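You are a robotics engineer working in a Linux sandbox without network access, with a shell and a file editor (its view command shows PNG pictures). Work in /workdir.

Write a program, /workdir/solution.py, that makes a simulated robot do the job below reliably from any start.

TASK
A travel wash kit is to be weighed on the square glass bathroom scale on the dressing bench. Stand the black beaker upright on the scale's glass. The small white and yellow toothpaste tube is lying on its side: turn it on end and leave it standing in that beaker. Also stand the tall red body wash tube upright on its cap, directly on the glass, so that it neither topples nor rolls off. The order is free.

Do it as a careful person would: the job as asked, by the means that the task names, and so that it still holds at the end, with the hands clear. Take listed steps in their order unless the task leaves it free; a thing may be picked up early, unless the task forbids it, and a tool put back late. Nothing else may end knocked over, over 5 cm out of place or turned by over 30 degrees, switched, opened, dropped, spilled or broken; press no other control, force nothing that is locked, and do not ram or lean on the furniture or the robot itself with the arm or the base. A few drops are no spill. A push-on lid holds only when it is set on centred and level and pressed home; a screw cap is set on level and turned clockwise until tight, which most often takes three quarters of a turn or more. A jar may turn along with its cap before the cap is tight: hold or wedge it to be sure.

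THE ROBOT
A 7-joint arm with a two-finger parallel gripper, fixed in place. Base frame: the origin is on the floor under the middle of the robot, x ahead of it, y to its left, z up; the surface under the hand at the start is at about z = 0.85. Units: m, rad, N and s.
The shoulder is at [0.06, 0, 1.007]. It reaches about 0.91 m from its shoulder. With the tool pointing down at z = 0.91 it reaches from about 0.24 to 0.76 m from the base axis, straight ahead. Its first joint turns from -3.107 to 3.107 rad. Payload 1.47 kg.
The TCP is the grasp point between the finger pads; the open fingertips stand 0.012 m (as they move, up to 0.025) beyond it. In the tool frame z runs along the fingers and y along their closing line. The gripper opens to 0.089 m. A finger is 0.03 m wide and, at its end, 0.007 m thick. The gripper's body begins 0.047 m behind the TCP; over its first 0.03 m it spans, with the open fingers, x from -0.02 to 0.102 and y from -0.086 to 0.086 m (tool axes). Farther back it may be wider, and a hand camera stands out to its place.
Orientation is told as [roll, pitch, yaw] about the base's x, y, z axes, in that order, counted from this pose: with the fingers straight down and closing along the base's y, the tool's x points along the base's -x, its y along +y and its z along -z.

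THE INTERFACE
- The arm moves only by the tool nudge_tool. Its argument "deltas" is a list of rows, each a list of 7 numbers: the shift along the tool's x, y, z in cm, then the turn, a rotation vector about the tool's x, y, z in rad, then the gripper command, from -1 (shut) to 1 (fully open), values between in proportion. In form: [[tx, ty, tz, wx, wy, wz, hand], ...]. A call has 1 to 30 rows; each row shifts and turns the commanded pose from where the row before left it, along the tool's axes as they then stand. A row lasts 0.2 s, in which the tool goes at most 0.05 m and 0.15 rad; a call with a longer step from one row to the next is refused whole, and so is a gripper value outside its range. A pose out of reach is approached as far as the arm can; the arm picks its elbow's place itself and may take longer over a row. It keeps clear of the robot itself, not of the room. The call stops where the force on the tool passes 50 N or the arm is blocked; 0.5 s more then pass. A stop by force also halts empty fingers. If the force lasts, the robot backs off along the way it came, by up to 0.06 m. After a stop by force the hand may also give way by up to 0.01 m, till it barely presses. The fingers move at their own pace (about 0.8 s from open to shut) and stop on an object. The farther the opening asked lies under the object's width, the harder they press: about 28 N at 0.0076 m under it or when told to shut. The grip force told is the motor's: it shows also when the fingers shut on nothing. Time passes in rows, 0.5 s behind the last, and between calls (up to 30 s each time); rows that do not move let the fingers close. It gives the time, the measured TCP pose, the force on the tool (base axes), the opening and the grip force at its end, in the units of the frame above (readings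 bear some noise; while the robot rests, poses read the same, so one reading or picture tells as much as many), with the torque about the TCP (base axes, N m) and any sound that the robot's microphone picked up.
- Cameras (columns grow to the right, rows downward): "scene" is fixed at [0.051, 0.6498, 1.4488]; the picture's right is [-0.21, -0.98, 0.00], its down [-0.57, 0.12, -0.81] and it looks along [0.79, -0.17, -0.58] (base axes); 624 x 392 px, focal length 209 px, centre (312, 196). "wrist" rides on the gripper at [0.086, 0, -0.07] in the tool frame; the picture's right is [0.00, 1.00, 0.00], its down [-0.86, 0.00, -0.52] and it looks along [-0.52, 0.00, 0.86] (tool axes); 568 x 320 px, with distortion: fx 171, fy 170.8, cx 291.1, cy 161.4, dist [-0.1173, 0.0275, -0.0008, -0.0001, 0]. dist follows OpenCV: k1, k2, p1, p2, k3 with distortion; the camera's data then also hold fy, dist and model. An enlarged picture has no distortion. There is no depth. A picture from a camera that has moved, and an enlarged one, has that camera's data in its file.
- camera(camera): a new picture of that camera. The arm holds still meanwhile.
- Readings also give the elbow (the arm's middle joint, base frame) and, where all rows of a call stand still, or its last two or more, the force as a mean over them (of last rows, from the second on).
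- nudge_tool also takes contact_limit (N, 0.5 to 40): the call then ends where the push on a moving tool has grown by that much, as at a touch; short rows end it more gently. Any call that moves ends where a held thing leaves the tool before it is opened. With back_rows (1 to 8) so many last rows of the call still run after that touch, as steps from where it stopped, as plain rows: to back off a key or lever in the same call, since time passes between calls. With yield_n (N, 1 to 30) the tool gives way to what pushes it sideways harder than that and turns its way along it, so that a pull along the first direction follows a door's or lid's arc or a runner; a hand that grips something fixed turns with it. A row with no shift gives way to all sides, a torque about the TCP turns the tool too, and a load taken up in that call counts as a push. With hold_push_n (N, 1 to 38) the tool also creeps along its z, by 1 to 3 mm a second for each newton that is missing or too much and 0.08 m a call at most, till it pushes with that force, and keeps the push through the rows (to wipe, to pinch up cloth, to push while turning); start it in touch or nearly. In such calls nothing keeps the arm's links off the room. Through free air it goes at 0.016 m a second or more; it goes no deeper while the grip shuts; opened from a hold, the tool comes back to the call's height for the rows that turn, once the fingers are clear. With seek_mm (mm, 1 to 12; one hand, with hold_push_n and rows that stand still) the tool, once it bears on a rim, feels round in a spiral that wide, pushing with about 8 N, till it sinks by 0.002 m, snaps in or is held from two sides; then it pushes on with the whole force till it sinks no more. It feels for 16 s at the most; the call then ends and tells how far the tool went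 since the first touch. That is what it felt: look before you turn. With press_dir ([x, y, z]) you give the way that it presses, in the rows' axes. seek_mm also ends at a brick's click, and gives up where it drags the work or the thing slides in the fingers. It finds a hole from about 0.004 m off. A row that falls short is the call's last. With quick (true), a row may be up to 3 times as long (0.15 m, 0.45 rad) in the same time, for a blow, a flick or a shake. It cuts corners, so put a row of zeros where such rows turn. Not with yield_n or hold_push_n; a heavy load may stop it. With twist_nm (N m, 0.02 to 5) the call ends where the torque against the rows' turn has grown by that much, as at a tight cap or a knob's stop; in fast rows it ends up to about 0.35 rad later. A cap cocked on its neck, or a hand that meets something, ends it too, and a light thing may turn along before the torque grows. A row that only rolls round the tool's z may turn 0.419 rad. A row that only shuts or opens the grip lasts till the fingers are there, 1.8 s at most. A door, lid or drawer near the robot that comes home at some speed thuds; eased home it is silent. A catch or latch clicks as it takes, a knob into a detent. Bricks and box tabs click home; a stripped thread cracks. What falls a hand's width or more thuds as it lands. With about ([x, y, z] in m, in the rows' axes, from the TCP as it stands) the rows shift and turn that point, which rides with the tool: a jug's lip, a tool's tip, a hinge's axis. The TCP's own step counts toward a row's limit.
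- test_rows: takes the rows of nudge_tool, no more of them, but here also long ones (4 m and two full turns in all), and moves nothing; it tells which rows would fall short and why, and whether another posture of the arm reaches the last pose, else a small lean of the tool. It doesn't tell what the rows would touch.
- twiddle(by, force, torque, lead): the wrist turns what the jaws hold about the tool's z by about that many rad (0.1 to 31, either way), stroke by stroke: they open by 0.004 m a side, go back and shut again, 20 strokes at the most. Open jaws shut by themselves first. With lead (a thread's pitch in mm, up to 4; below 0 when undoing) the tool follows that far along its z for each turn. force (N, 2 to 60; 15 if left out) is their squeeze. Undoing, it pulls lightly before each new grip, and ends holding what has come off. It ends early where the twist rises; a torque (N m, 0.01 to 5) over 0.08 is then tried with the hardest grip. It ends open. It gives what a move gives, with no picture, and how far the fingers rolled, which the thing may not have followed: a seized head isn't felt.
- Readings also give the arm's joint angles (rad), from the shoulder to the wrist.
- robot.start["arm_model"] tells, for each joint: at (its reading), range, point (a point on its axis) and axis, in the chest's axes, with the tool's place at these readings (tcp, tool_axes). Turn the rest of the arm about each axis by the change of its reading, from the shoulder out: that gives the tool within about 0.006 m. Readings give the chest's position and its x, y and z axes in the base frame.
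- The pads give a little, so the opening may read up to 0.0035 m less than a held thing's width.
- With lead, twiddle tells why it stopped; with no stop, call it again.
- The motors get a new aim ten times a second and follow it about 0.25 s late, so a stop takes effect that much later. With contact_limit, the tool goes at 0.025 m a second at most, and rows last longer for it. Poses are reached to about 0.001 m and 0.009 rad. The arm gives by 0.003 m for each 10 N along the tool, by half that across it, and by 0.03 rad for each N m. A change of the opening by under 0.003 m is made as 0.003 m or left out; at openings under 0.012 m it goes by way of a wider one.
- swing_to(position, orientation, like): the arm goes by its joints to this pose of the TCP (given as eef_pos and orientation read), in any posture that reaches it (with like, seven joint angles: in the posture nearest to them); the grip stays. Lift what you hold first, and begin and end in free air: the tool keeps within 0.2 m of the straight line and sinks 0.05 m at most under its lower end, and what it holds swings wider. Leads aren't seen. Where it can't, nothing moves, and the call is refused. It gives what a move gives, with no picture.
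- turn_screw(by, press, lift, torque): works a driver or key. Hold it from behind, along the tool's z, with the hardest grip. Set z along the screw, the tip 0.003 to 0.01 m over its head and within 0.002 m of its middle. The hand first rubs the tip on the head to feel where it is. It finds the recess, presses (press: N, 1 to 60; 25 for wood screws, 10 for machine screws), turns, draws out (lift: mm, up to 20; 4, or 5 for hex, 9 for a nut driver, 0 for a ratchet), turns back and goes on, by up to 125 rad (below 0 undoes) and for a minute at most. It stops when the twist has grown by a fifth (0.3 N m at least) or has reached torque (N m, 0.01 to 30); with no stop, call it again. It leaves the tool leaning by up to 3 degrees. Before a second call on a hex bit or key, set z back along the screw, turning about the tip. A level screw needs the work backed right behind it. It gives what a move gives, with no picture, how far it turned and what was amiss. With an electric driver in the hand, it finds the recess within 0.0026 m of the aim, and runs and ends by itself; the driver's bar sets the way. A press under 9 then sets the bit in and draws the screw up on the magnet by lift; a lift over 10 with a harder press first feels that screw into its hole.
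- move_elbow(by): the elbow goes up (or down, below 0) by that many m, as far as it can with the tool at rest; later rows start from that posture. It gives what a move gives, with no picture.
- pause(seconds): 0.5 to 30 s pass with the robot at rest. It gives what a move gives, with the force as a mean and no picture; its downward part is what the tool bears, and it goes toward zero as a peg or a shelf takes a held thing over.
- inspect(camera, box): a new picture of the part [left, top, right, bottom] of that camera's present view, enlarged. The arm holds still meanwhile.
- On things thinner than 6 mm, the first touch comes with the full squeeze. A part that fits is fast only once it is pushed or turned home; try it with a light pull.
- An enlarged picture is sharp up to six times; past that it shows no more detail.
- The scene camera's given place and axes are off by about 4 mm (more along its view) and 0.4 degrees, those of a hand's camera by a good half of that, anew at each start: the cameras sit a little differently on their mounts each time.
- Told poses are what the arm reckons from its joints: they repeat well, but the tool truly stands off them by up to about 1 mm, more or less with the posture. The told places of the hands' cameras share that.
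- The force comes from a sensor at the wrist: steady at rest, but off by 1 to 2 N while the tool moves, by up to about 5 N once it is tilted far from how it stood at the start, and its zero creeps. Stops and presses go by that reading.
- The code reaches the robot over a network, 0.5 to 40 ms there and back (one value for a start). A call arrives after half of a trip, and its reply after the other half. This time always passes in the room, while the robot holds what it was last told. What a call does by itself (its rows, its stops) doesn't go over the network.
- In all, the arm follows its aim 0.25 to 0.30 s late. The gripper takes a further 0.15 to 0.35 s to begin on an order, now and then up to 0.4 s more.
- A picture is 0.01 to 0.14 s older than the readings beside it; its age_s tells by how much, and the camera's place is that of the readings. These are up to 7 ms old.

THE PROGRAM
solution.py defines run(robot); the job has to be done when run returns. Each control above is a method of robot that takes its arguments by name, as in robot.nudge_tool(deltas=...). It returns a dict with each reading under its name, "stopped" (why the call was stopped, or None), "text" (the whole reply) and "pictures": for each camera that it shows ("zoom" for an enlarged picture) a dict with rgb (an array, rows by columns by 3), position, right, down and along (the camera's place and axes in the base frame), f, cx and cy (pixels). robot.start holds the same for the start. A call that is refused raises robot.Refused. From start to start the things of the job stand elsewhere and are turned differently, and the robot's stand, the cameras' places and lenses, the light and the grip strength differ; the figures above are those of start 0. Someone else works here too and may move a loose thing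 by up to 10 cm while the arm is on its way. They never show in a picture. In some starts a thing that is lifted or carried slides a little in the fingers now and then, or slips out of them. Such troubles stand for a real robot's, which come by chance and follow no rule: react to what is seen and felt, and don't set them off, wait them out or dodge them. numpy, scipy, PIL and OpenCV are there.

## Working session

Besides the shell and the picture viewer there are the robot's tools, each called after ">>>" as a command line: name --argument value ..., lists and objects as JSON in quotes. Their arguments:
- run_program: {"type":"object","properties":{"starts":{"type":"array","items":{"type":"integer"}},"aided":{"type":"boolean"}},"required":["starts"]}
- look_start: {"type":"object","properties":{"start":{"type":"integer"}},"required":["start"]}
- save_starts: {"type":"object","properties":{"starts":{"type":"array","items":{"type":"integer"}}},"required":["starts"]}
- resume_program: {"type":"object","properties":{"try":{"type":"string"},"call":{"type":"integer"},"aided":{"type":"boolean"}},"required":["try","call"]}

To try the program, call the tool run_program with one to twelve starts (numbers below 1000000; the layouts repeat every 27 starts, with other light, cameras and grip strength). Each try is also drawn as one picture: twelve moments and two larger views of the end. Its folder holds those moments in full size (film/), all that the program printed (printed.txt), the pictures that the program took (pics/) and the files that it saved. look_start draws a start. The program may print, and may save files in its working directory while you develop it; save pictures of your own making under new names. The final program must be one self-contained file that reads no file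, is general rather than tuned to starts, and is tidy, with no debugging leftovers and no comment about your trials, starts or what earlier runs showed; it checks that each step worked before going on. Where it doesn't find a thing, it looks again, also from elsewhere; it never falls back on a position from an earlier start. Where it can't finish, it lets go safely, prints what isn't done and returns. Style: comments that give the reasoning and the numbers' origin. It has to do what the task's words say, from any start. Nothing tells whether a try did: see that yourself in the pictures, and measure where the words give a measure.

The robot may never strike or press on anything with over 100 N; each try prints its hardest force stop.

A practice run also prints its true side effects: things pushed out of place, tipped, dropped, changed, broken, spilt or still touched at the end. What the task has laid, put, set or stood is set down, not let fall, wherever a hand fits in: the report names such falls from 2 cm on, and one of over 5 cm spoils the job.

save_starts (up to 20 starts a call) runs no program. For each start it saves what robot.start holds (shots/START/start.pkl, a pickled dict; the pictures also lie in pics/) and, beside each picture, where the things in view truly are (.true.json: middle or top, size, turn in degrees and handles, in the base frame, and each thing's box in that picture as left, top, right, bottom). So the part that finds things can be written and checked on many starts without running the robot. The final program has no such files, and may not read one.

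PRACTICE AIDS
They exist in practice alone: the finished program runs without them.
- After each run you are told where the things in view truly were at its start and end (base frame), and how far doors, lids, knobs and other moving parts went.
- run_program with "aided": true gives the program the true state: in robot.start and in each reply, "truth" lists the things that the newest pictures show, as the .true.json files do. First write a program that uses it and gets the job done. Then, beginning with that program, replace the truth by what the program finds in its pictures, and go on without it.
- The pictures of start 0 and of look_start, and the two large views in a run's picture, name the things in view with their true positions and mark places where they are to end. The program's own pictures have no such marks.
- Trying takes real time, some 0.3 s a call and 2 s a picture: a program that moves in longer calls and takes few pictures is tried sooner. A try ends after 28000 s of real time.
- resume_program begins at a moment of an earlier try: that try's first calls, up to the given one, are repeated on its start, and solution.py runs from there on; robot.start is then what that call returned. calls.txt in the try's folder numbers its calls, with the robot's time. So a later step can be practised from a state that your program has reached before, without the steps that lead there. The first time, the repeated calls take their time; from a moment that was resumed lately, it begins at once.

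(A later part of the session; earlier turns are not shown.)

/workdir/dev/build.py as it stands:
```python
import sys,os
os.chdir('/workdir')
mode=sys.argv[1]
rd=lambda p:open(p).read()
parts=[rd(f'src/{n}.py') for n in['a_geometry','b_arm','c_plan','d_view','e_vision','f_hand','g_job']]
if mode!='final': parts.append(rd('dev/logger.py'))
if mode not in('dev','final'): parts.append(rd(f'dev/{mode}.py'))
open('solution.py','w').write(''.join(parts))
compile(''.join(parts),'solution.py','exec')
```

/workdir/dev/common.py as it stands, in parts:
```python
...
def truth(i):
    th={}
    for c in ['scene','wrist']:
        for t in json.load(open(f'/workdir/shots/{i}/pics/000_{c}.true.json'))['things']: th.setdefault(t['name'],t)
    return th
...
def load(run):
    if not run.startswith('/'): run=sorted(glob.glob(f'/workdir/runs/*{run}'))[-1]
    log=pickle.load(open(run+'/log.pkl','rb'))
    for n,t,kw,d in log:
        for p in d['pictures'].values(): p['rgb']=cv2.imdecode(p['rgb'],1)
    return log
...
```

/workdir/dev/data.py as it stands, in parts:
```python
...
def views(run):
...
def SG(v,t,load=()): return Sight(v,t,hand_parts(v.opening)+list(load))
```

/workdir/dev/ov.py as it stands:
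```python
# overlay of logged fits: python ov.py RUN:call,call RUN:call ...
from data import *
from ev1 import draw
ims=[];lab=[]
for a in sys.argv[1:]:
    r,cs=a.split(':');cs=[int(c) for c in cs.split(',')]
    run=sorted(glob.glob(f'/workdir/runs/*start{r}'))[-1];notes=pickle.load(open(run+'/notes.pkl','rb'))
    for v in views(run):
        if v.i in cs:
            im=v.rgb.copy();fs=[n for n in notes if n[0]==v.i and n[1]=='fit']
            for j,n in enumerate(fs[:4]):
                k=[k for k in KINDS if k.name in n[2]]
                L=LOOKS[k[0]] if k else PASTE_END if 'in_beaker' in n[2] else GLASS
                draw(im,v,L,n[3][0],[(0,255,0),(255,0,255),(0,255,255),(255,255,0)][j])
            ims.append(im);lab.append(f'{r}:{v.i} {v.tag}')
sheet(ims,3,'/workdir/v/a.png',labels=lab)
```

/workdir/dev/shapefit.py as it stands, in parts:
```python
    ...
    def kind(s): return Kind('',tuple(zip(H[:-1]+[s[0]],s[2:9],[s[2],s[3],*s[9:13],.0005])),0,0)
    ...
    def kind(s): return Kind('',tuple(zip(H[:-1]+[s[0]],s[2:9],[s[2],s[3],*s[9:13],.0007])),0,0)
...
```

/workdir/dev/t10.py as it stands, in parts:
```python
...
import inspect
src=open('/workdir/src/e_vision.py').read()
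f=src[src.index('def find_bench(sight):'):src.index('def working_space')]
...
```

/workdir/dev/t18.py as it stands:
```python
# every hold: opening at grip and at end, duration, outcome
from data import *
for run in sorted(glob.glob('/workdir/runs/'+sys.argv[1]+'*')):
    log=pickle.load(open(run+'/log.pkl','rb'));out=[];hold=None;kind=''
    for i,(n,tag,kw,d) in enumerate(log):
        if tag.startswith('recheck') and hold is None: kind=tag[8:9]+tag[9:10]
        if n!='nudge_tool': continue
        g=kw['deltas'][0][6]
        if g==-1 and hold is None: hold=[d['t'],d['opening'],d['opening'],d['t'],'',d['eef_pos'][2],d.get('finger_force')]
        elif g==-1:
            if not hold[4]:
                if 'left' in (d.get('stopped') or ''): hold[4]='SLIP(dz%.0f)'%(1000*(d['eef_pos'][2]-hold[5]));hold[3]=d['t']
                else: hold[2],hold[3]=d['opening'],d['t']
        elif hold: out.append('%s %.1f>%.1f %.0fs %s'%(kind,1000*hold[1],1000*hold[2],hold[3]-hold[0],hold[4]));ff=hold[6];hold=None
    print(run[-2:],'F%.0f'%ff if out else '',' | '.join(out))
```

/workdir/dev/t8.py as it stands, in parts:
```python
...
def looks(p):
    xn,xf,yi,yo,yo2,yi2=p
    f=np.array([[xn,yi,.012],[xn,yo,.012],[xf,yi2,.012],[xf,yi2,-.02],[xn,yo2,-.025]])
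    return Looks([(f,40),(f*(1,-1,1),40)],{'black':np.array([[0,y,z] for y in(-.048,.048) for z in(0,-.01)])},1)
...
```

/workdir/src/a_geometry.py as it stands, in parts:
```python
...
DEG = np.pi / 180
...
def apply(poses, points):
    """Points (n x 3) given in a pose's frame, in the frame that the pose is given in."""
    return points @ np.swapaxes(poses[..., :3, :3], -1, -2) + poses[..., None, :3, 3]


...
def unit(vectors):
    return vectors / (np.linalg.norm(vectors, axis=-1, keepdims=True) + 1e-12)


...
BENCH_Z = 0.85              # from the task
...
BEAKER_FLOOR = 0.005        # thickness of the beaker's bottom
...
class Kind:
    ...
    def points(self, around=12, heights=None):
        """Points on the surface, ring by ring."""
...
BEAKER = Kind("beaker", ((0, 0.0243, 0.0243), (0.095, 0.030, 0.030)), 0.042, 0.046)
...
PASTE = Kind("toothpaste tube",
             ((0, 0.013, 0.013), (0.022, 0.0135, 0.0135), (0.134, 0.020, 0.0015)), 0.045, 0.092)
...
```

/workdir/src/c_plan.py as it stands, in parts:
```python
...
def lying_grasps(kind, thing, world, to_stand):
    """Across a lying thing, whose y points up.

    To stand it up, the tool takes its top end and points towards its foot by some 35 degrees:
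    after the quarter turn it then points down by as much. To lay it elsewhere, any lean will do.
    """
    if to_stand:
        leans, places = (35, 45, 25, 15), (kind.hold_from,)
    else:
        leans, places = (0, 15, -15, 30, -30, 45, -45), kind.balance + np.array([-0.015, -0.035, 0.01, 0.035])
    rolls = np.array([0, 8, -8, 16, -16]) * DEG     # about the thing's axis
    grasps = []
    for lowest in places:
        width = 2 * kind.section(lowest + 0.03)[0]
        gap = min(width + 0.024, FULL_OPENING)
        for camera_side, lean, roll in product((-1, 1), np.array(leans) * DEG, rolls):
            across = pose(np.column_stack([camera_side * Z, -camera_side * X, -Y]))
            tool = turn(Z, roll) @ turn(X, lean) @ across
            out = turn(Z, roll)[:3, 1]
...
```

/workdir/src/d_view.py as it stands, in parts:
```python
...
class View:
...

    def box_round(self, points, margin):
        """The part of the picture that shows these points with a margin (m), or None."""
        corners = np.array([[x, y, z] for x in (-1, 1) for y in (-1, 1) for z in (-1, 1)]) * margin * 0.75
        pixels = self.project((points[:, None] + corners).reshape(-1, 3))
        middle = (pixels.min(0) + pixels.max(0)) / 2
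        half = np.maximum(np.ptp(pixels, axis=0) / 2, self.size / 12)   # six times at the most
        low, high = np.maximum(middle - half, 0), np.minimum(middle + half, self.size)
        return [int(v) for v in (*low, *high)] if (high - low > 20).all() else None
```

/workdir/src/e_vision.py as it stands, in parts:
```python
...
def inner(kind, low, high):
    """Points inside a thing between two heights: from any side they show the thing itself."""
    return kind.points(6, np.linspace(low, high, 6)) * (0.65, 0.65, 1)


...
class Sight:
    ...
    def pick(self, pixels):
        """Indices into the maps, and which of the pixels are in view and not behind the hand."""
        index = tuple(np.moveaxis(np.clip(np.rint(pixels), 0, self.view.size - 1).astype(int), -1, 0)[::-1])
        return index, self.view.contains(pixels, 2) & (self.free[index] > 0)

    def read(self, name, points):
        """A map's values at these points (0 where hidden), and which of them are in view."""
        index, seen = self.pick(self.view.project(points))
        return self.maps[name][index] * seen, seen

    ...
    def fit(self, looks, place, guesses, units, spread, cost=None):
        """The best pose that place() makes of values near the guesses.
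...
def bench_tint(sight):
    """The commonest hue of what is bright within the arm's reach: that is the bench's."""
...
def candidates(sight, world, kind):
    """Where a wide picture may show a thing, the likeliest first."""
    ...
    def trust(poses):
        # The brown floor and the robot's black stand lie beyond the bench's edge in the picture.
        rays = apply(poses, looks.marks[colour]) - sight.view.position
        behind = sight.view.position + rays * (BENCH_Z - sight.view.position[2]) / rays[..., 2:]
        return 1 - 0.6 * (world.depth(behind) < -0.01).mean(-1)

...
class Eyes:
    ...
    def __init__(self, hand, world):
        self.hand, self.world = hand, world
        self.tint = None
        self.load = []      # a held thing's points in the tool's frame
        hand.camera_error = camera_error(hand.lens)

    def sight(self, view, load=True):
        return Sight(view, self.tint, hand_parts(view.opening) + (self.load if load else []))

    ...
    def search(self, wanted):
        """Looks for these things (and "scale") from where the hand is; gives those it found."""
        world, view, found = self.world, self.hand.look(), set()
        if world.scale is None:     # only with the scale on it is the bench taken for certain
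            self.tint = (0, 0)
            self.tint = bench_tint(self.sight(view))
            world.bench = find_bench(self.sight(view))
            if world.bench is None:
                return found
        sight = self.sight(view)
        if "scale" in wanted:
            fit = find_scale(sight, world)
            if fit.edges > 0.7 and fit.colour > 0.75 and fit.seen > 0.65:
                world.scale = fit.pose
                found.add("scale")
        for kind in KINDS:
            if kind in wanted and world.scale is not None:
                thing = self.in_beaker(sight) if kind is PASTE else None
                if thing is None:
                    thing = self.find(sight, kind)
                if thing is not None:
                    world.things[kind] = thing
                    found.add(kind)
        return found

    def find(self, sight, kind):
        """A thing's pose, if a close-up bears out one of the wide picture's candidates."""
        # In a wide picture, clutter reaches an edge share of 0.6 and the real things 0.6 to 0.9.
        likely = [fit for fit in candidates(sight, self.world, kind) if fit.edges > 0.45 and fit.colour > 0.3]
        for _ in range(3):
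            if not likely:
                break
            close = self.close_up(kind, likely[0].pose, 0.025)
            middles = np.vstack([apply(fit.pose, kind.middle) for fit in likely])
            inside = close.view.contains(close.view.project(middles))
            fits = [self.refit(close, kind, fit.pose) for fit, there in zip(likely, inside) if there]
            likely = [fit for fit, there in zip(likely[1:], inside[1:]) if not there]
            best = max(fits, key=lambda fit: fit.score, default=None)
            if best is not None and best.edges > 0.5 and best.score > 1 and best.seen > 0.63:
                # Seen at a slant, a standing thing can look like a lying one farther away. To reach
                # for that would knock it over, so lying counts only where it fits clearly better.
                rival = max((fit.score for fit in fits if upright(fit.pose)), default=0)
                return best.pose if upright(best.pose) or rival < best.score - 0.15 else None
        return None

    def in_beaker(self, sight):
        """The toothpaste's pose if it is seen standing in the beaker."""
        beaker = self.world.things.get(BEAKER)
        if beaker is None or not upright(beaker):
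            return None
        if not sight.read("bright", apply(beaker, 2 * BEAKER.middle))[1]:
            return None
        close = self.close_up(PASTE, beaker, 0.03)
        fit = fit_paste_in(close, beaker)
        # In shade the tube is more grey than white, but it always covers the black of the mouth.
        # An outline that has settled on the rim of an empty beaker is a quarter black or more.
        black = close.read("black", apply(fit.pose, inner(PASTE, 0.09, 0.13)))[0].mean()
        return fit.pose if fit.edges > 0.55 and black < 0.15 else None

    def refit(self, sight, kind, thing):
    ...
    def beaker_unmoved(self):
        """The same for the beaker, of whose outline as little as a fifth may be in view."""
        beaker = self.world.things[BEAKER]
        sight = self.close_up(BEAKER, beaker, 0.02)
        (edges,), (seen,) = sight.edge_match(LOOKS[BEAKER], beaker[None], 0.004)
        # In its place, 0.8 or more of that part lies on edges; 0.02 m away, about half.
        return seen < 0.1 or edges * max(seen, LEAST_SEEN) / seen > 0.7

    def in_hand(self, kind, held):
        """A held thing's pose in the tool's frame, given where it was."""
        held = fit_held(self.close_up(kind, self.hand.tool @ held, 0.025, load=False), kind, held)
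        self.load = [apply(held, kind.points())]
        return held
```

View /workdir/v/a.png

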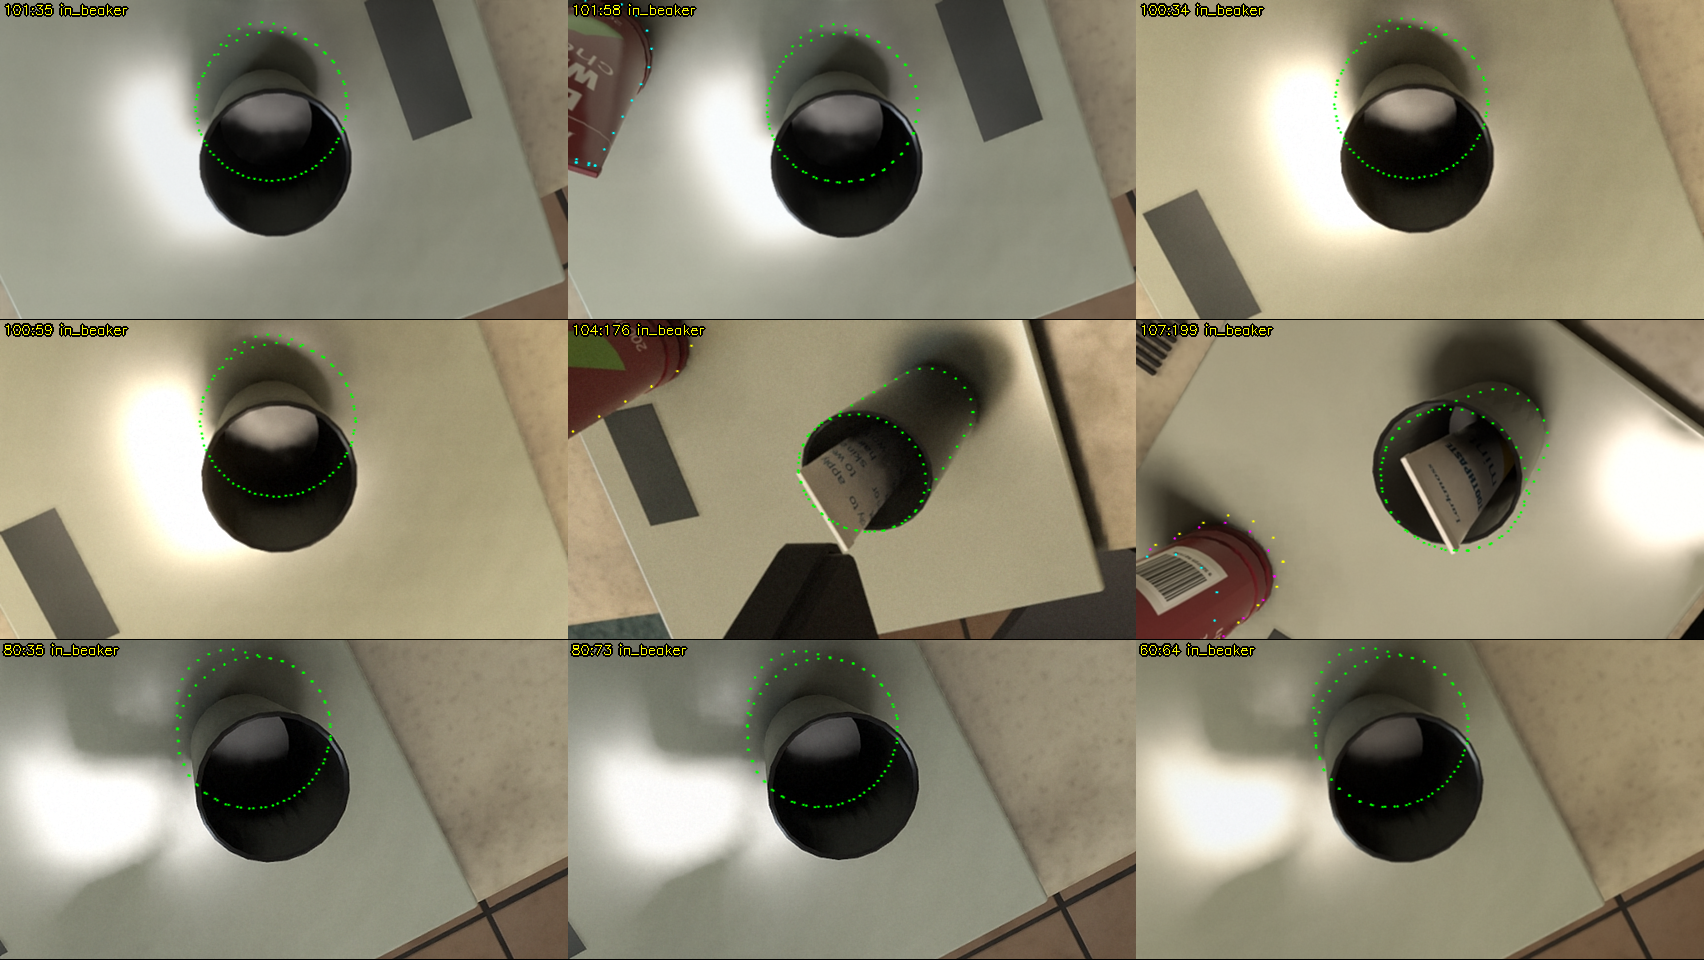

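```bash
cd /workdir/dev && cat > t21.py <<'EOF'
from data import *
R=[]
for run in sorted(glob.glob('/workdir/runs/0'+sys.argv[1]+'*')):
    if run[-2:] in('62','67','73') or not os.path.exists(run+'/notes.pkl'): continue
    notes=pickle.load(open(run+'/notes.pkl','rb'))
    fits={n:r for n,name,tag,r in notes if name=='fit' and tag=='in_beaker'}
    tint=None
    for v in views(run):
        if tint is None and v.tag.startswith('search') and not v.zoom: tint=bench_tint(SG(v,(0,0)))
        if v.i in fits and 'toothpaste tube' in v.truth:
            r=fits[v.i];s=SG(v,tint)
            p,b=(np.array(v.truth[k]['centre']) for k in('toothpaste tube','beaker'))
            f=np.linalg.norm((p-b)[:2])<.025 and p[2]>b[2]
            sl=np.arccos(unit(v.position-b-[0,0,.047])[2])/DEG
            R.append((f,run[-11:],v.i,r[1],r[2],s.read("black", apply(r[0], inner(PASTE, 0.09, 0.13)))[0].mean(),sl,b[2]))
pickle.dump(R,open('t21.pkl','wb'))
F=[r for r in R if r[0]];E=[r for r in R if not r[0]];print(len(F),len(E))
print('slants filled',np.histogram([r[6] for r in F],np.arange(0,75,5))[0])
print('slants empty ',np.histogram([r[6] for r in E],np.arange(0,75,5))[0])
for r in sorted(F,key=lambda r:r[3])[:8]: print('filled',r[1:3],'e%.2f c%.2f bl%.2f sl%.0f z%.3f'%r[3:])
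for r in sorted([e for e in E if e[3]>.4],key=lambda r:r[5])[:22]: print('empty',r[1:3],'e%.2f c%.2f bl%.2f sl%.0f z%.3f'%r[3:])
EOF
python t21.py '[01][78901-2]'
```

```text
142 223
slants filled [ 1 14 33 27 18  5 14  1 13  6  4  6  0  0]
slants empty  [ 0 11 46 25 29 30 15  7 27  6  8  3  1  0]
filled ('12_start110', 107) e0.63 c1.00 bl0.00 sl15 z0.923
filled ('12_start110', 81) e0.64 c1.00 bl0.00 sl15 z0.923
filled ('009_start71', 77) e0.64 c0.67 bl0.03 sl8 z0.923
filled ('007_start56', 187) e0.65 c1.00 bl0.02 sl54 z0.923
filled ('/011_start0', 96) e0.66 c0.18 bl0.00 sl25 z0.898
filled ('007_start56', 232) e0.66 c1.00 bl0.02 sl54 z0.923
filled ('011_start18', 68) e0.66 c0.95 bl0.06 sl26 z0.898
filled ('009_start71', 54) e0.68 c1.00 bl0.02 sl8 z0.923
empty ('12_start101', 58) e0.58 c0.96 bl0.06 sl14 z0.923
empty ('12_start100', 34) e0.55 c0.93 bl0.07 sl14 z0.923
empty ('12_start101', 35) e0.58 c0.95 bl0.07 sl14 z0.923
empty ('12_start100', 59) e0.53 c0.91 bl0.09 sl14 z0.923
empty ('008_start59', 223) e0.41 c0.01 bl0.15 sl81 z0.923
empty ('008_start59', 49) e0.40 c0.02 bl0.17 sl81 z0.923
empty ('008_start59', 87) e0.41 c0.04 bl0.17 sl81 z0.923
empty ('008_start59', 69) e0.40 c0.06 bl0.17 sl81 z0.923
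empty ('/011_start6', 45) e0.57 c0.79 bl0.29 sl15 z0.923
empty ('008_start63', 117) e0.45 c0.28 bl0.29 sl10 z0.923
empty ('009_start80', 73) e0.56 c0.78 bl0.29 sl15 z0.923
empty ('008_start63', 145) e0.45 c0.29 bl0.29 sl10 z0.923
empty ('12_start107', 32) e0.47 c0.73 bl0.30 sl15 z0.923
empty ('009_start80', 35) e0.58 c0.71 bl0.31 sl16 z0.923
empty ('011_start18', 181) e0.56 c0.56 bl0.31 sl53 z0.898
empty ('/011_start6', 87) e0.54 c0.74 bl0.34 sl16 z0.923
empty ('008_start60', 35) e0.52 c0.69 bl0.35 sl16 z0.923
empty ('008_start60', 64) e0.59 c0.65 bl0.38 sl16 z0.923
empty ('009_start72', 5) e0.52 c0.10 bl0.38 sl27 z0.898
empty ('011_start18', 4) e0.52 c0.08 bl0.40 sl27 z0.898
empty ('009_start70', 168) e0.48 c0.11 bl0.41 sl42 z0.923
empty ('009_start71', 4) e0.44 c0.45 bl0.44 sl47 z0.898
```

```bash
cd /workdir/dev && cat > t22.py <<'EOF'
from data import *
R=[]
for run in sorted(glob.glob('/workdir/runs/0'+sys.argv[1]+'*')):
    if run[-2:] in('62','67','73') or not os.path.exists(run+'/notes.pkl'): continue
    notes=pickle.load(open(run+'/notes.pkl','rb'))
    fits={n:r for n,name,tag,r in notes if name=='fit' and tag=='in_beaker'}
    tint=None
    for v in views(run):
        if tint is None and v.tag.startswith('search') and not v.zoom: tint=bench_tint(SG(v,(0,0)))
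        if v.i in fits and 'toothpaste tube' in v.truth:
            r=fits[v.i];s=SG(v,tint)
            p,b=(np.array(v.truth[k]['centre']) for k in('toothpaste tube','beaker'))
            f=np.linalg.norm((p-b)[:2])<.025 and p[2]>b[2]
            sl=np.arccos(unit(v.position-b-[0,0,.047])[2])/DEG
            end=apply(r[0],2*PASTE.middle)[0];ray=end-v.position
            hit=v.position+ray*(r[0][2,3]-v.position[2])/ray[2]
            R.append((f,run[-11:],v.i,r[1],r[2],s.read("black", apply(r[0], inner(PASTE, 0.09, 0.13)))[0].mean(),sl,1000*np.linalg.norm((hit-b)[:2])))
F=[r for r in R if r[0]];E=[r for r in R if not r[0]];print(len(F),len(E))
print('radius filled',np.histogram([r[7] for r in F],np.arange(0,75,5))[0])
for r in sorted([e for e in E if e[3]>.4],key=lambda r:r[5])[:22]: print('empty',r[1:3],'e%.2f c%.2f bl%.2f sl%.0f r%.0f'%r[3:])
EOF
python t22.py '[01][78901-2]'
```

```text
142 223
radius filled [ 0  0  2  1 10 15  6 18  5 15  3  5 12  0]
empty ('12_start101', 58) e0.58 c0.96 bl0.06 sl14 r6
empty ('12_start100', 34) e0.55 c0.93 bl0.07 sl14 r4
empty ('12_start101', 35) e0.58 c0.95 bl0.07 sl14 r6
empty ('12_start100', 59) e0.53 c0.91 bl0.09 sl14 r6
empty ('008_start59', 223) e0.41 c0.01 bl0.15 sl81 r5586
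empty ('008_start59', 49) e0.40 c0.02 bl0.17 sl81 r6184
empty ('008_start59', 87) e0.41 c0.04 bl0.17 sl81 r6093
empty ('008_start59', 69) e0.40 c0.06 bl0.17 sl81 r5715
empty ('/011_start6', 45) e0.57 c0.79 bl0.29 sl15 r13
empty ('008_start63', 117) e0.45 c0.28 bl0.29 sl10 r61
empty ('009_start80', 73) e0.56 c0.78 bl0.29 sl15 r10
empty ('008_start63', 145) e0.45 c0.29 bl0.29 sl10 r61
empty ('12_start107', 32) e0.47 c0.73 bl0.30 sl15 r19
empty ('009_start80', 35) e0.58 c0.71 bl0.31 sl16 r12
empty ('011_start18', 181) e0.56 c0.56 bl0.31 sl53 r232
empty ('/011_start6', 87) e0.54 c0.74 bl0.34 sl16 r15
empty ('008_start60', 35) e0.52 c0.69 bl0.35 sl16 r13
empty ('008_start60', 64) e0.59 c0.65 bl0.38 sl16 r16
empty ('009_start72', 5) e0.52 c0.10 bl0.38 sl27 r104
empty ('011_start18', 4) e0.52 c0.08 bl0.40 sl27 r102
empty ('009_start70', 168) e0.48 c0.11 bl0.41 sl42 r149
empty ('009_start71', 4) e0.44 c0.45 bl0.44 sl47 r171
```

```bash
cd /workdir && python - <<'EOF'
p='src/d_view.py';s=open(p).read()
s=s.replace('''    def box_round(self''','''    def behind(self, points, height):
        """Where the lines of sight through these points come down to a height."""
        rays = points - self.position
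        return self.position + rays * (height - self.position[2]) / rays[..., 2:]

    def box_round(self''')
open(p,'w').write(s)
p='src/e_vision.py';s=open(p).read()
s=s.replace('''        rays = apply(poses, looks.marks[colour]) - sight.view.position
        behind = sight.view.position + rays * (BENCH_Z - sight.view.position[2]) / rays[..., 2:]
''','''        behind = sight.view.behind(apply(poses, looks.marks[colour]), BENCH_Z)
''')
s=s.replace('''        return fit.pose if fit.edges > 0.55 and black < 0.15 else None
''','''        # A lamp mirrored in the glossy floor can pass for the tube, so an end that lies in line
        # with the floor proves nothing; another lookout will see it from the side.
        behind = close.view.behind(apply(fit.pose, 2 * PASTE.middle), beaker[2, 3] + BEAKER_FLOOR)
        off_floor = np.linalg.norm(behind - beaker[:3, 3]) > BEAKER.rings[0][1] + 0.003
        return fit.pose if fit.edges > 0.57 and black < 0.15 and off_floor else None
''')
s=s.replace('''        self.load = []      # a held thing's points in the tool's frame
''','''        self.load = []      # a held thing's points in the tool's frame
        self.lifted = set()
''')
s=s.replace('''                thing = self.in_beaker(sight) if kind is PASTE else None
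''','''                # Until it has been lifted, the toothpaste can't be in the beaker.
                thing = self.in_beaker(sight) if kind is PASTE and kind in self.lifted else None
''')
s=s.replace('''        self.load = [apply(held, kind.points())]
        return held''','''        self.load = [apply(held, kind.points())]
        self.lifted.add(kind)
        return held''')
open(p,'w').write(s)
EOF
cd dev; python t18.py '012' | tail -30; for s in 103 107 110; do python notes.py start$s 0 250 | grep -B6 -A1 -E "recheck.*None" | cut -c1-170; echo ----; done
```

```text
00 F24 be 58.0>58.0 13s  | to 30.4>30.4 13s  | to 37.2>37.2 21s  | bo 18.4>18.4 13s 
01 F28 be 58.1>58.1 18s  | bo 18.5>18.5 13s 
02 F28 be 60.8>60.8 14s  | to 30.5>30.5 12s  | to 36.7>36.7 21s  | bo 18.9>18.9 13s 
03 F21 be 60.1>58.8 14s  | to 37.2>37.2 2s SLIP(dz28) | to 37.2>37.2 19s  | bo 18.9>18.9 13s 
04 F28 be 60.8>60.8 13s  | to 30.8>30.8 12s  | to 37.2>37.2 2s SLIP(dz39) | to 37.5>37.5 6s SLIP(dz98) | to 30.8>30.8 12s  | to 37.5>37.5 20s  | bo 18.8>17.1 12s 
05 F28 be 61.2>61.2 18s  | to 37.6>37.2 21s  | bo 18.4>18.4 14s 
06 F28 be 60.5>60.5 13s  | to 29.1>29.1 12s  | to 37.5>37.5 16s  | bo 18.5>18.5 13s 
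07 F26 be 60.8>59.9 14s  | to 30.8>30.8 12s  | to 37.6>37.6 2s SLIP(dz42) | to 37.6>37.6 17s  | bo 18.4>18.4 18s 
08 F28 be 60.8>60.8 13s  | to 37.6>37.6 20s  | bo 18.8>18.8 13s 
09 F28 be 60.8>60.8 13s  | to 37.8>37.8 21s  | bo 18.9>18.9 13s 
10 F28 be 61.2>61.2 13s  | to 36.7>36.7 21s  | bo 19.2>19.2 13s 
11 F22 be 60.8>60.8 14s  | to 37.2>37.2 18s  | bo 18.8>18.8 13s 
     recheck toothpaste tube -> [ 0.882 -0.07   0.866]
61 nudge_tool t89 [0.769 0.042 0.947] op 0.0628 F [0.1 0.4 0.2] 
62 nudge_tool t93 [0.799 0.013 0.878] op 0.0628 F [0.  0.4 0.6] 
63 inspect recheck toothpaste tube [220, 130, 367, 254]
      fit recheck toothpaste tube [ 0.884 -0.07   0.866] ly e0.49 c0.29 s1.00 err [ 14. -13.  -5.]
      fit recheck toothpaste tube [ 0.877 -0.06   0.866] ly e0.68 c0.26 s1.00 err [ 4. -4. -5.]
     recheck toothpaste tube -> None
64 nudge_tool t95 [0.77  0.043 0.947] op 0.0628 F [0.3 0.5 0.6] 
----
48 swing_to t71 [ 0.665 -0.104  1.213] op 0.0547 F [-0.2  0.1 -0.2] 
49 swing_to t74 [ 0.489 -0.616  1.133] op 0.0547 F [0.3 0.3 0.1] 
50 swing_to t75 [ 0.494 -0.621  0.943] op 0.0547 F [ 0.5  0.3 -0.6] 
51 inspect recheck toothpaste tube [227, 30, 361, 192]
      fit recheck toothpaste tube [ 0.468 -0.731  0.866] ly e0.42 c0.65 s1.00 err [ -4. -14.  -5.]
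      fit recheck toothpaste tube [ 0.473 -0.712  0.866] ly e0.69 c0.42 s1.00 err [-0.  5. -5.]
     recheck toothpaste tube -> None
52 camera search 
----
54 nudge_tool t74 [0.256 0.406 1.27 ] op 0.0626 F [-0.1 -0.4  0.2] 
55 swing_to t76 [0.576 0.241 1.117] op 0.0626 F [ 0.  -0.4  0.2] 
56 swing_to t77 [ 0.676 -0.183  0.938] op 0.0626 F [-0.1 -1.   0.5] 
57 inspect recheck toothpaste tube [243, 36, 337, 193]
      fit recheck toothpaste tube [ 0.725 -0.016  0.866] ly e0.30 c0.12 s1.00 err [-12. -53.  -5.]
      fit recheck toothpaste tube [0.729 0.022 0.866] ly e0.45 c0.38 s0.96 err [ -3. -17.  -5.]
     recheck toothpaste tube -> None
58 camera search 
----
```

```bash
cd /workdir/dev; python notes.py start107 44 75 | cut -c1-150 | grep -v "fit find" ; python notes.py start103 40 66 | cut -c1-150 | grep -v "fit find"; python ov.py 103:60,63 107:51 110:57
```

```text
44 camera search 
45 inspect find body wash tube [265, 139, 359, 213]
     find body wash tube -> [0.367 0.222 0.85 ]
    search -> ['body wash tube'] (array([ 0.249, -0.001]), 0)
46 nudge_tool t69 [0.397 0.299 1.27 ] op 0.0547 F [-0.4 -0.1 -0.2] 
47 swing_to t69 [0.397 0.299 1.27 ] op 0.0547 F [-0.3 -0.2  0.1] 
48 swing_to t71 [ 0.665 -0.104  1.213] op 0.0547 F [-0.2  0.1 -0.2] 
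49 swing_to t74 [ 0.489 -0.616  1.133] op 0.0547 F [0.3 0.3 0.1] 
50 swing_to t75 [ 0.494 -0.621  0.943] op 0.0547 F [ 0.5  0.3 -0.6] 
51 inspect recheck toothpaste tube [227, 30, 361, 192]
      fit recheck toothpaste tube [ 0.468 -0.731  0.866] ly e0.42 c0.65 s1.00 err [ -4. -14.  -5.]
      fit recheck toothpaste tube [ 0.473 -0.712  0.866] ly e0.69 c0.42 s1.00 err [-0.  5. -5.]
     recheck toothpaste tube -> None
52 camera search 
     in_beaker -> None
53 inspect find toothpaste tube [230, 48, 347, 191]
     find toothpaste tube -> None
    search -> [] (array([ 0.249, -0.001]), 0)
54 nudge_tool t79 [ 0.493 -0.623  0.943] op 0.0887 F [0.1 0.4 0.1] 
55 swing_to t80 [ 0.493 -0.623  0.943] op 0.0887 F [0.3 0.4 0.3] 
56 swing_to t82 [ 0.619 -0.274  1.188] op 0.0887 F [ 0.  -0.1 -0.2] 
57 swing_to t84 [0.456 0.056 1.342] op 0.0887 F [ 0.1 -0.5 -0.2] 
58 swing_to t86 [0.505 0.064 1.271] op 0.0887 F [-0.2 -0.3 -0.2] 
59 camera search 
      fit search [ 0.395 -0.201  0.875] up e0.78 c0.97 s0.82 
60 inspect find beaker [354, 166, 448, 219]
     find beaker -> [ 0.394 -0.277  0.875]
61 inspect in_beaker [361, 171, 455, 226]
      fit in_beaker [ 0.409 -0.263  0.88 ] up e0.51 c0.01 s1.00 err [14. 11.  4.]
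     in_beaker -> None
62 inspect find toothpaste tube [450, 144, 545, 197]
     find toothpaste tube -> [ 0.47  -0.725  0.866]
63 inspect find body wash tube [175, 153, 269, 228]
64 inspect find body wash tube [139, 49, 234, 112]
     find body wash tube -> None
    search -> ['beaker', 'scale', 'toothpaste tube'] (array([ 0.249, -0.001]), 0)
65 swing_to t94 [ 0.475 -0.172  1.27 ] op 0.0887 F [-0.1 -0.2  0. ] 
66 swing_to t95 [ 0.328 -0.362  1.27 ] op 0.0887 F [ 0.  -0.3 -0.1] 
67 camera search 
     find body wash tube -> None
    search -> [] (array([ 0.249, -0.001]), 0)
68 swing_to t98 [ 0.477 -0.168  1.27 ] op 0.0887 F [ 0.  -0.4 -0.1] 
69 swing_to t100 [0.503 0.078 1.27 ] op 0.0887 F [-0.4 -0.4  0.2] 
70 swing_to t101 [0.395 0.299 1.27 ] op 0.0887 F [-0.3  0.2  0.7] 
71 camera search 
72 inspect find body wash tube [265, 139, 359, 213]
     find body wash tube -> [0.367 0.222 0.85 ]
    search -> ['body wash tube'] (array([ 0.249, -0.001]), 0)
73 nudge_tool t105 [0.397 0.299 1.27 ] op 0.0547 F [-0.1 -0.2  0.1] 
74 swing_to t106 [0.397 0.299 1.27 ] op 0.0547 F [-0.2 -0.3  0.1] 
75 swing_to t107 [ 0.666 -0.105  1.214] op 0.0547 F [ 0.1 -0.2  0.1] 
40 inspect recheck toothpaste tube [245, 35, 340, 192]
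      fit recheck toothpaste tube [ 0.874 -0.061  0.866] ly e0.84 c0.86 s1.00 err [ 1. -1. -5.]
      fit recheck toothpaste tube [ 0.874 -0.061  0.866] ly e0.84 c0.86 s1.00 err [ 1. -1. -5.]
     recheck toothpaste tube -> [ 0.874 -0.061  0.866]
41 nudge_tool t59 [0.752 0.06  0.939] op 0.0628 F [ 0.4 -0.6  0.3] 
42 nudge_tool t63 [0.789 0.024 0.879] op 0.0628 F [-0.3  0.3  0.7] 
43 inspect recheck toothpaste tube [238, 18, 350, 261]
      fit recheck toothpaste tube [ 0.874 -0.062  0.866] ly e0.77 c0.83 s1.00 err [ 1. -2. -5.]
      fit recheck toothpaste tube [ 0.874 -0.062  0.866] ly e0.78 c0.83 s1.00 err [ 1. -2. -5.]
     recheck toothpaste tube -> [ 0.874 -0.062  0.866]
44 nudge_tool t65 [0.789 0.024 0.879] op 0.0372 F [0.1 0.1 2.8] 
45 nudge_tool t66 [0.789 0.024 0.907] op 0.0020 F [0.  0.4 0.3] stopped in row 6: the held thing left the tool; the commanded pose is now the measured
46 nudge_tool t68 [0.789 0.024 0.907] op 0.0000 F [0.1 0.4 0.3] 
47 nudge_tool t69 [0.789 0.024 0.907] op 0.0624 F [0.  0.3 0.3] 
48 nudge_tool t71 [0.753 0.058 0.964] op 0.0624 F [-0.1  0.1  0.4] 
49 nudge_tool t72 [0.753 0.059 0.965] op 0.0888 F [0.1 0.2 0.5] 
50 swing_to t74 [0.596 0.272 1.133] op 0.0888 F [0.  0.  0.3] 
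51 swing_to t77 [0.308 0.376 1.27 ] op 0.0888 F [ 0.1  0.1 -0.1] 
52 camera search 
      fit search [0.488 0.206 0.875] up e0.79 c0.98 s0.91 
53 inspect find beaker [359, 135, 454, 189]
     find beaker -> [0.537 0.154 0.875]
54 inspect in_beaker [366, 138, 461, 191]
      fit in_beaker [0.537 0.169 0.88 ] up e0.47 c0.02 s1.00 err [-2. 12.  4.]
     in_beaker -> None
55 inspect find toothpaste tube [438, 122, 533, 176]
     find toothpaste tube -> [ 0.871 -0.062  0.866]
56 inspect find body wash tube [261, 97, 356, 150]
     find body wash tube -> [0.355 0.392 0.85 ]
    search -> ['beaker', 'body wash tube', 'scale', 'toothpaste tube'] (array([0.247, 0.246]), 45)
57 nudge_tool t84 [0.307 0.376 1.27 ] op 0.0628 F [0.  0.2 0. ] 
58 swing_to t86 [0.595 0.28  1.129] op 0.0628 F [0.2 0.3 0.7] 
59 swing_to t88 [0.758 0.049 0.947] op 0.0628 F [0.1 0.5 0. ] 
60 inspect recheck toothpaste tube [246, 103, 340, 207]
      fit recheck toothpaste tube [ 0.876 -0.064  0.866] ly e0.75 c0.49 s1.00 err [ 5. -7. -5.]
      fit recheck toothpaste tube [ 0.882 -0.07   0.866] ly e0.76 c0.61 s1.00 err [ 11. -13.  -5.]
     recheck toothpaste tube -> [ 0.882 -0.07   0.866]
61 nudge_tool t89 [0.769 0.042 0.947] op 0.0628 F [0.1 0.4 0.2] 
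62 nudge_tool t93 [0.799 0.013 0.878] op 0.0628 F [0.  0.4 0.6] 
63 inspect recheck toothpaste tube [220, 130, 367, 254]
      fit recheck toothpaste tube [ 0.884 -0.07   0.866] ly e0.49 c0.29 s1.00 err [ 14. -13.  -5.]
      fit recheck toothpaste tube [ 0.877 -0.06   0.866] ly e0.68 c0.26 s1.00 err [ 4. -4. -5.]
     recheck toothpaste tube -> None
64 nudge_tool t95 [0.77  0.043 0.947] op 0.0628 F [0.3 0.5 0.6] 
65 camera search 
     in_beaker -> None
66 inspect find toothpaste tube [246, 101, 341, 207]
     find toothpaste tube -> [ 0.892 -0.079  0.866]
    search -> ['toothpaste tube'] (array([0.247, 0.246]), 45)
```

View /workdir/v/a.png

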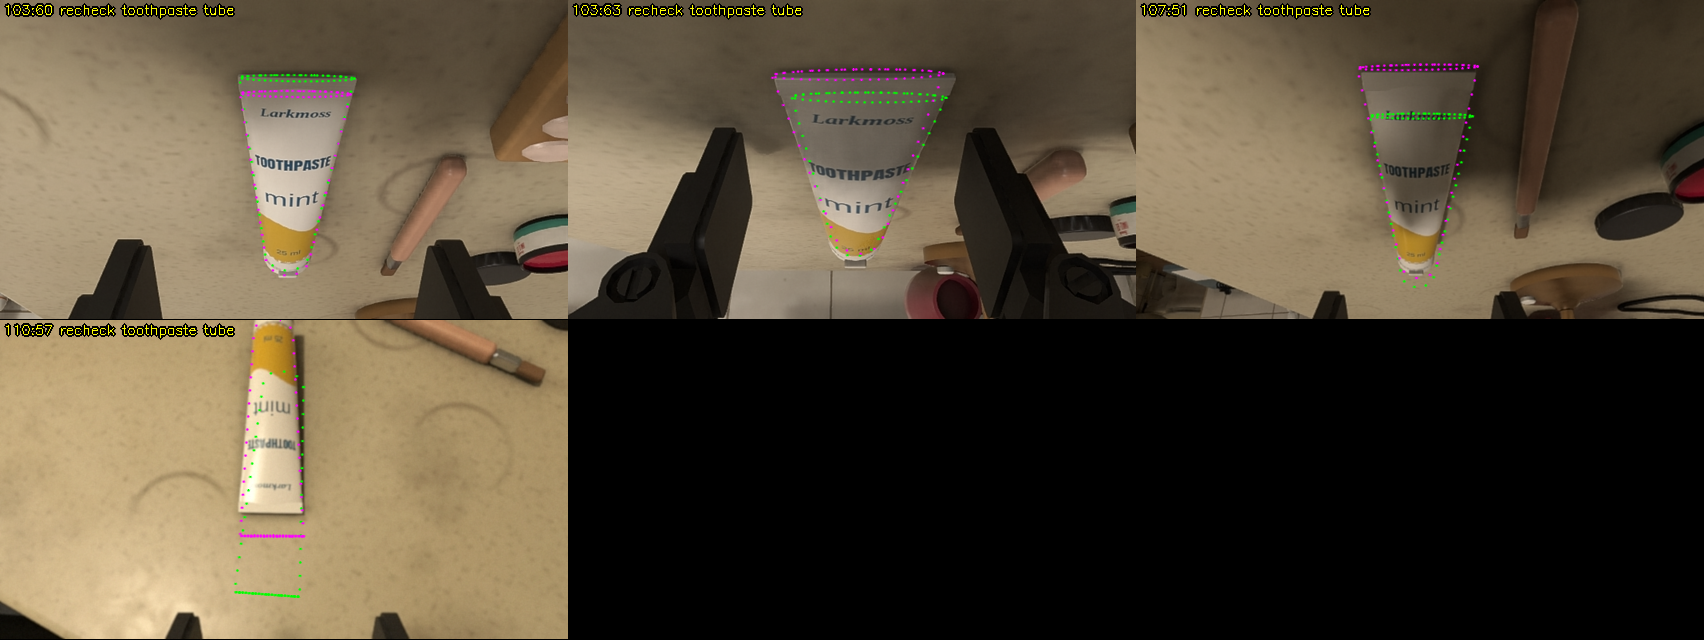

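```bash
cd /workdir && python - <<'EOF'
p='src/e_vision.py';s=open(p).read()
s=s.replace('''        # In a wide picture, clutter reaches an edge share of 0.6 and the real things 0.6 to 0.9.
        likely = [fit for fit in candidates(sight, self.world, kind) if fit.edges > 0.45 and fit.colour > 0.3]
''','''        # A wide picture is too coarse to tell a thing from clutter; it only weeds out what has
        # less than about half of its outline on edges.
        likely = [fit for fit in candidates(sight, self.world, kind)
                  if fit.edges > 0.45 and fit.colour > 0.3]
''')
s=s.replace('''        # In shade the tube is more grey than white, but it always covers the black of the mouth.
        # An outline that has settled on the rim of an empty beaker is a quarter black or more.
''','''        # In shade the tube is more grey than white, but it always covers the black of the mouth.
''')
s=s.replace('''        # In its place, 0.8 or more of that part lies on edges; 0.02 m away, about half.
''','''        # Shifted along its own sides, it would still have about half of that part on edges.
''')
s=s.replace('''        index = tuple(np.moveaxis(np.clip(np.rint(pixels), 0, self.view.size - 1).astype(int), -1, 0)[::-1])
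''','''        nearest = np.clip(np.rint(pixels), 0, self.view.size - 1).astype(int)
        index = nearest[..., 1], nearest[..., 0]
''')
s=s.replace("        self.lifted = set()\n","        self.lifted = set() # the things that have been in the hand\n").replace("set() # the","set()     # the")
open(p,'w').write(s)
p='src/c_plan.py';s=open(p).read()
s=s.replace('''        leans, places = (35, 45, 25, 15), (kind.hold_from,)
    else:
        leans, places = (0, 15, -15, 30, -30, 45, -45), kind.balance + np.array([-0.015, -0.035, 0.01, 0.035])
''','''        leans = (35, 45, 25, 15)
        places = (kind.hold_from,)
    else:
        leans = (0, 15, -15, 30, -30, 45, -45)
        places = kind.balance + np.array([-0.015, -0.035, 0.01, 0.035])
''')
open(p,'w').write(s)
EOF
python dev/build.py final && wc solution.py && python -m pyflakes solution.py 2>&1 | head; grep -n -i -E "trial|start [0-9]|earlier|run[s ]|debug|open\(" solution.py; python - <<'EOF'
import ast,re,collections
s=open('/workdir/solution.py').read();t=ast.parse(s)
names=set()
for n in ast.walk(t):
    if isinstance(n,(ast.FunctionDef,ast.ClassDef)): names.add(n.name)
for n in t.body:
    if isinstance(n,ast.Assign):
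        for x in ast.walk(n.targets[0]):
            if isinstance(x,ast.Name): names.add(x.id)
print([n for n in names if len(re.findall(r'\b'+n+r'\b',s))<2])
EOF
sed -n '/^# Pictures/,/^def ramp/p' solution.py | tail -16; sed -n '/^class Eyes/,/^class Hand/p' solution.py
```

```text
 1510  9352 74609 solution.py
python3.13: No module named pyflakes
100:    A tube's foot is its cap, and its flat crimped end runs along its x. The sizes were measured
161:    bench: np.ndarray = None    # on the bench's front edge; x runs to the wall, y to the left
162:    scale: np.ndarray = None    # the middle of the glass; x runs to the display
777:    outlines: list  # (points, weight): an edge runs round each set's hull in the picture
798:    # The yellow band runs from 0.022 to about 0.052 m above the cap.
967:    # Gloss can wash the colour out near the edge, so the drop in brightness tells where it runs.
987:    """The glass near these guesses (x, y, yaw), turned so that its x runs to the dark display."""
1248:        """Runs rows of six numbers at the present grip; gives the reason if they were stopped."""
[]
    def behind(self, points, height):
        """Where the lines of sight through these points come down to a height."""
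        rays = points - self.position
        return self.position + rays * (height - self.position[2]) / rays[..., 2:]

    def box_round(self, points, margin):
        """The part of the picture that shows these points with a margin (m), or None."""
        corners = np.array([[x, y, z] for x in (-1, 1) for y in (-1, 1) for z in (-1, 1)]) * margin * 0.75
        pixels = self.project((points[:, None] + corners).reshape(-1, 3))
        middle = (pixels.min(0) + pixels.max(0)) / 2
        half = np.maximum(np.ptp(pixels, axis=0) / 2, self.size / 12)   # six times at the most
        low, high = np.maximum(middle - half, 0), np.minimum(middle + half, self.size)
        return [int(v) for v in (*low, *high)] if (high - low > 20).all() else None


def ramp(values, zero, one):
class Eyes:
    """Takes the pictures and keeps the world up to date with them."""

    def __init__(self, hand, world):
        self.hand, self.world = hand, world
        self.tint = None
        self.load = []      # a held thing's points in the tool's frame
        self.lifted = set()     # the things that have been in the hand
        hand.camera_error = camera_error(hand.lens)

    def sight(self, view, load=True):
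        return Sight(view, self.tint, hand_parts(view.opening) + (self.load if load else []))

    def close_up(self, kind, thing, margin, load=True):
        return self.sight(self.hand.look_closely(apply(thing, kind.points()), margin), load)

    def search(self, wanted):
        """Looks for these things (and "scale") from where the hand is; gives those it found."""
        world, view, found = self.world, self.hand.look(), set()
        if world.scale is None:     # only with the scale on it is the bench taken for certain
            self.tint = (0, 0)
            self.tint = bench_tint(self.sight(view))
            world.bench = find_bench(self.sight(view))
            if world.bench is None:
                return found
        sight = self.sight(view)
        if "scale" in wanted:
            fit = find_scale(sight, world)
            if fit.edges > 0.7 and fit.colour > 0.75 and fit.seen > 0.65:
                world.scale = fit.pose
                found.add("scale")
        for kind in KINDS:
            if kind in wanted and world.scale is not None:
                # Until it has been lifted, the toothpaste can't be in the beaker.
                thing = self.in_beaker(sight) if kind is PASTE and kind in self.lifted else None
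                if thing is None:
                    thing = self.find(sight, kind)
                if thing is not None:
                    world.things[kind] = thing
                    found.add(kind)
        return found

    def find(self, sight, kind):
        """A thing's pose, if a close-up bears out one of the wide picture's candidates."""
        # A wide picture is too coarse to tell a thing from clutter; it only weeds out what has
        # less than about half of its outline on edges.
        likely = [fit for fit in candidates(sight, self.world, kind)
                  if fit.edges > 0.45 and fit.colour > 0.3]
        for _ in range(3):
            if not likely:
                break
            close = self.close_up(kind, likely[0].pose, 0.025)
            middles = np.vstack([apply(fit.pose, kind.middle) for fit in likely])
            inside = close.view.contains(close.view.project(middles))
            fits = [self.refit(close, kind, fit.pose) for fit, there in zip(likely, inside) if there]
            likely = [fit for fit, there in zip(likely[1:], inside[1:]) if not there]
            best = max(fits, key=lambda fit: fit.score, default=None)
            if best is not None and best.edges > 0.5 and best.score > 1 and best.seen > 0.63:
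                # Seen at a slant, a standing thing can look like a lying one farther away. To reach
                # for that would knock it over, so lying counts only where it fits clearly better.
                rival = max((fit.score for fit in fits if upright(fit.pose)), default=0)
                return best.pose if upright(best.pose) or rival < best.score - 0.15 else None
        return None

    def in_beaker(self, sight):
        """The toothpaste's pose if it is seen standing in the beaker."""
        beaker = self.world.things.get(BEAKER)
        if beaker is None or not upright(beaker):
            return None
        if not sight.read("bright", apply(beaker, 2 * BEAKER.middle))[1]:
            return None
        close = self.close_up(PASTE, beaker, 0.03)
        fit = fit_paste_in(close, beaker)
        # In shade the tube is more grey than white, but it always covers the black of the mouth.
        black = close.read("black", apply(fit.pose, inner(PASTE, 0.09, 0.13)))[0].mean()
        # A lamp mirrored in the glossy floor can pass for the tube, so an end that lies in line
        # with the floor proves nothing; another lookout will see it from the side.
        behind = close.view.behind(apply(fit.pose, 2 * PASTE.middle), beaker[2, 3] + BEAKER_FLOOR)
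        off_floor = np.linalg.norm(behind - beaker[:3, 3]) > BEAKER.rings[0][1] + 0.003
        return fit.pose if fit.edges > 0.57 and black < 0.15 and off_floor else None

    def refit(self, sight, kind, thing):
        """The better of a narrow and a wide fit: the wide one can stray onto a tube's print."""
        return max((fit_resting(sight, self.world, kind, upright(thing), values_of(kind, thing), spread)
                    for spread in (0.002, 0.007)), key=lambda fit: fit.score)

    def recheck(self, kind):
        """A thing's pose from a new close-up, or None if it isn't about where it was."""
        if kind is PASTE and self.world.beaker_is_filled():
            return self.in_beaker(self.sight(self.hand.look()))
        thing = self.world.things[kind]
        fit = self.refit(self.close_up(kind, thing, 0.02), kind, thing)
        # The hand's shadow dulls colours, and a rim seen edge-on shows few edges, so less proof
        # will do where the thing was expected.
        edges, score = (0.37, 0.8) if is_near(kind, fit.pose, thing, 0.01) else (0.5, 1)
        return fit.pose if fit.edges > edges and fit.score > score else None

    def scale_unmoved(self):
        """Whether the glass is still in its place, as far as the hand and its load let it be seen."""
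        sight, scale = self.sight(self.hand.look()), self.world.scale[None]
        (edges,), (seen,) = sight.edge_match(GLASS, scale, 0.005)
        # A sharp outline is proof enough; the arm's shadow can dull the colour.
        return edges > 0.7 or (sight.colour_match(GLASS, scale)[0] > 0.65
                               and (seen < LEAST_SEEN or edges > 0.4))

    def beaker_unmoved(self):
        """The same for the beaker, of whose outline as little as a fifth may be in view."""
        beaker = self.world.things[BEAKER]
        sight = self.close_up(BEAKER, beaker, 0.02)
        (edges,), (seen,) = sight.edge_match(LOOKS[BEAKER], beaker[None], 0.004)
        # Shifted along its own sides, it would still have about half of that part on edges.
        return seen < 0.1 or edges * max(seen, LEAST_SEEN) / seen > 0.7

    def in_hand(self, kind, held):
        """A held thing's pose in the tool's frame, given where it was."""
        held = fit_held(self.close_up(kind, self.hand.tool @ held, 0.025, load=False), kind, held)
        self.load = [apply(held, kind.points())]
        self.lifted.add(kind)
        return held


# --------------------------------------------------------------------------------------------
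# Driving the robot
# --------------------------------------------------------------------------------------------

SHUT = 0.0
# Metres a row (0.2 s): on the way, close to things, and feeling for a touch.
GENTLE, CAREFUL, CREEP = 0.015, 0.005, 0.0012


class Hand:
```

```bash
cd /workdir && sed -i 's/^        self.load = \[\]      # a held/        self.load = []          # a held/' src/e_vision.py && python dev/build.py final && cp solution.py dev/final_v1.py && md5sum solution.py
```

```text
9f768150813b5a0d9212d935e1d3d864  solution.py
```

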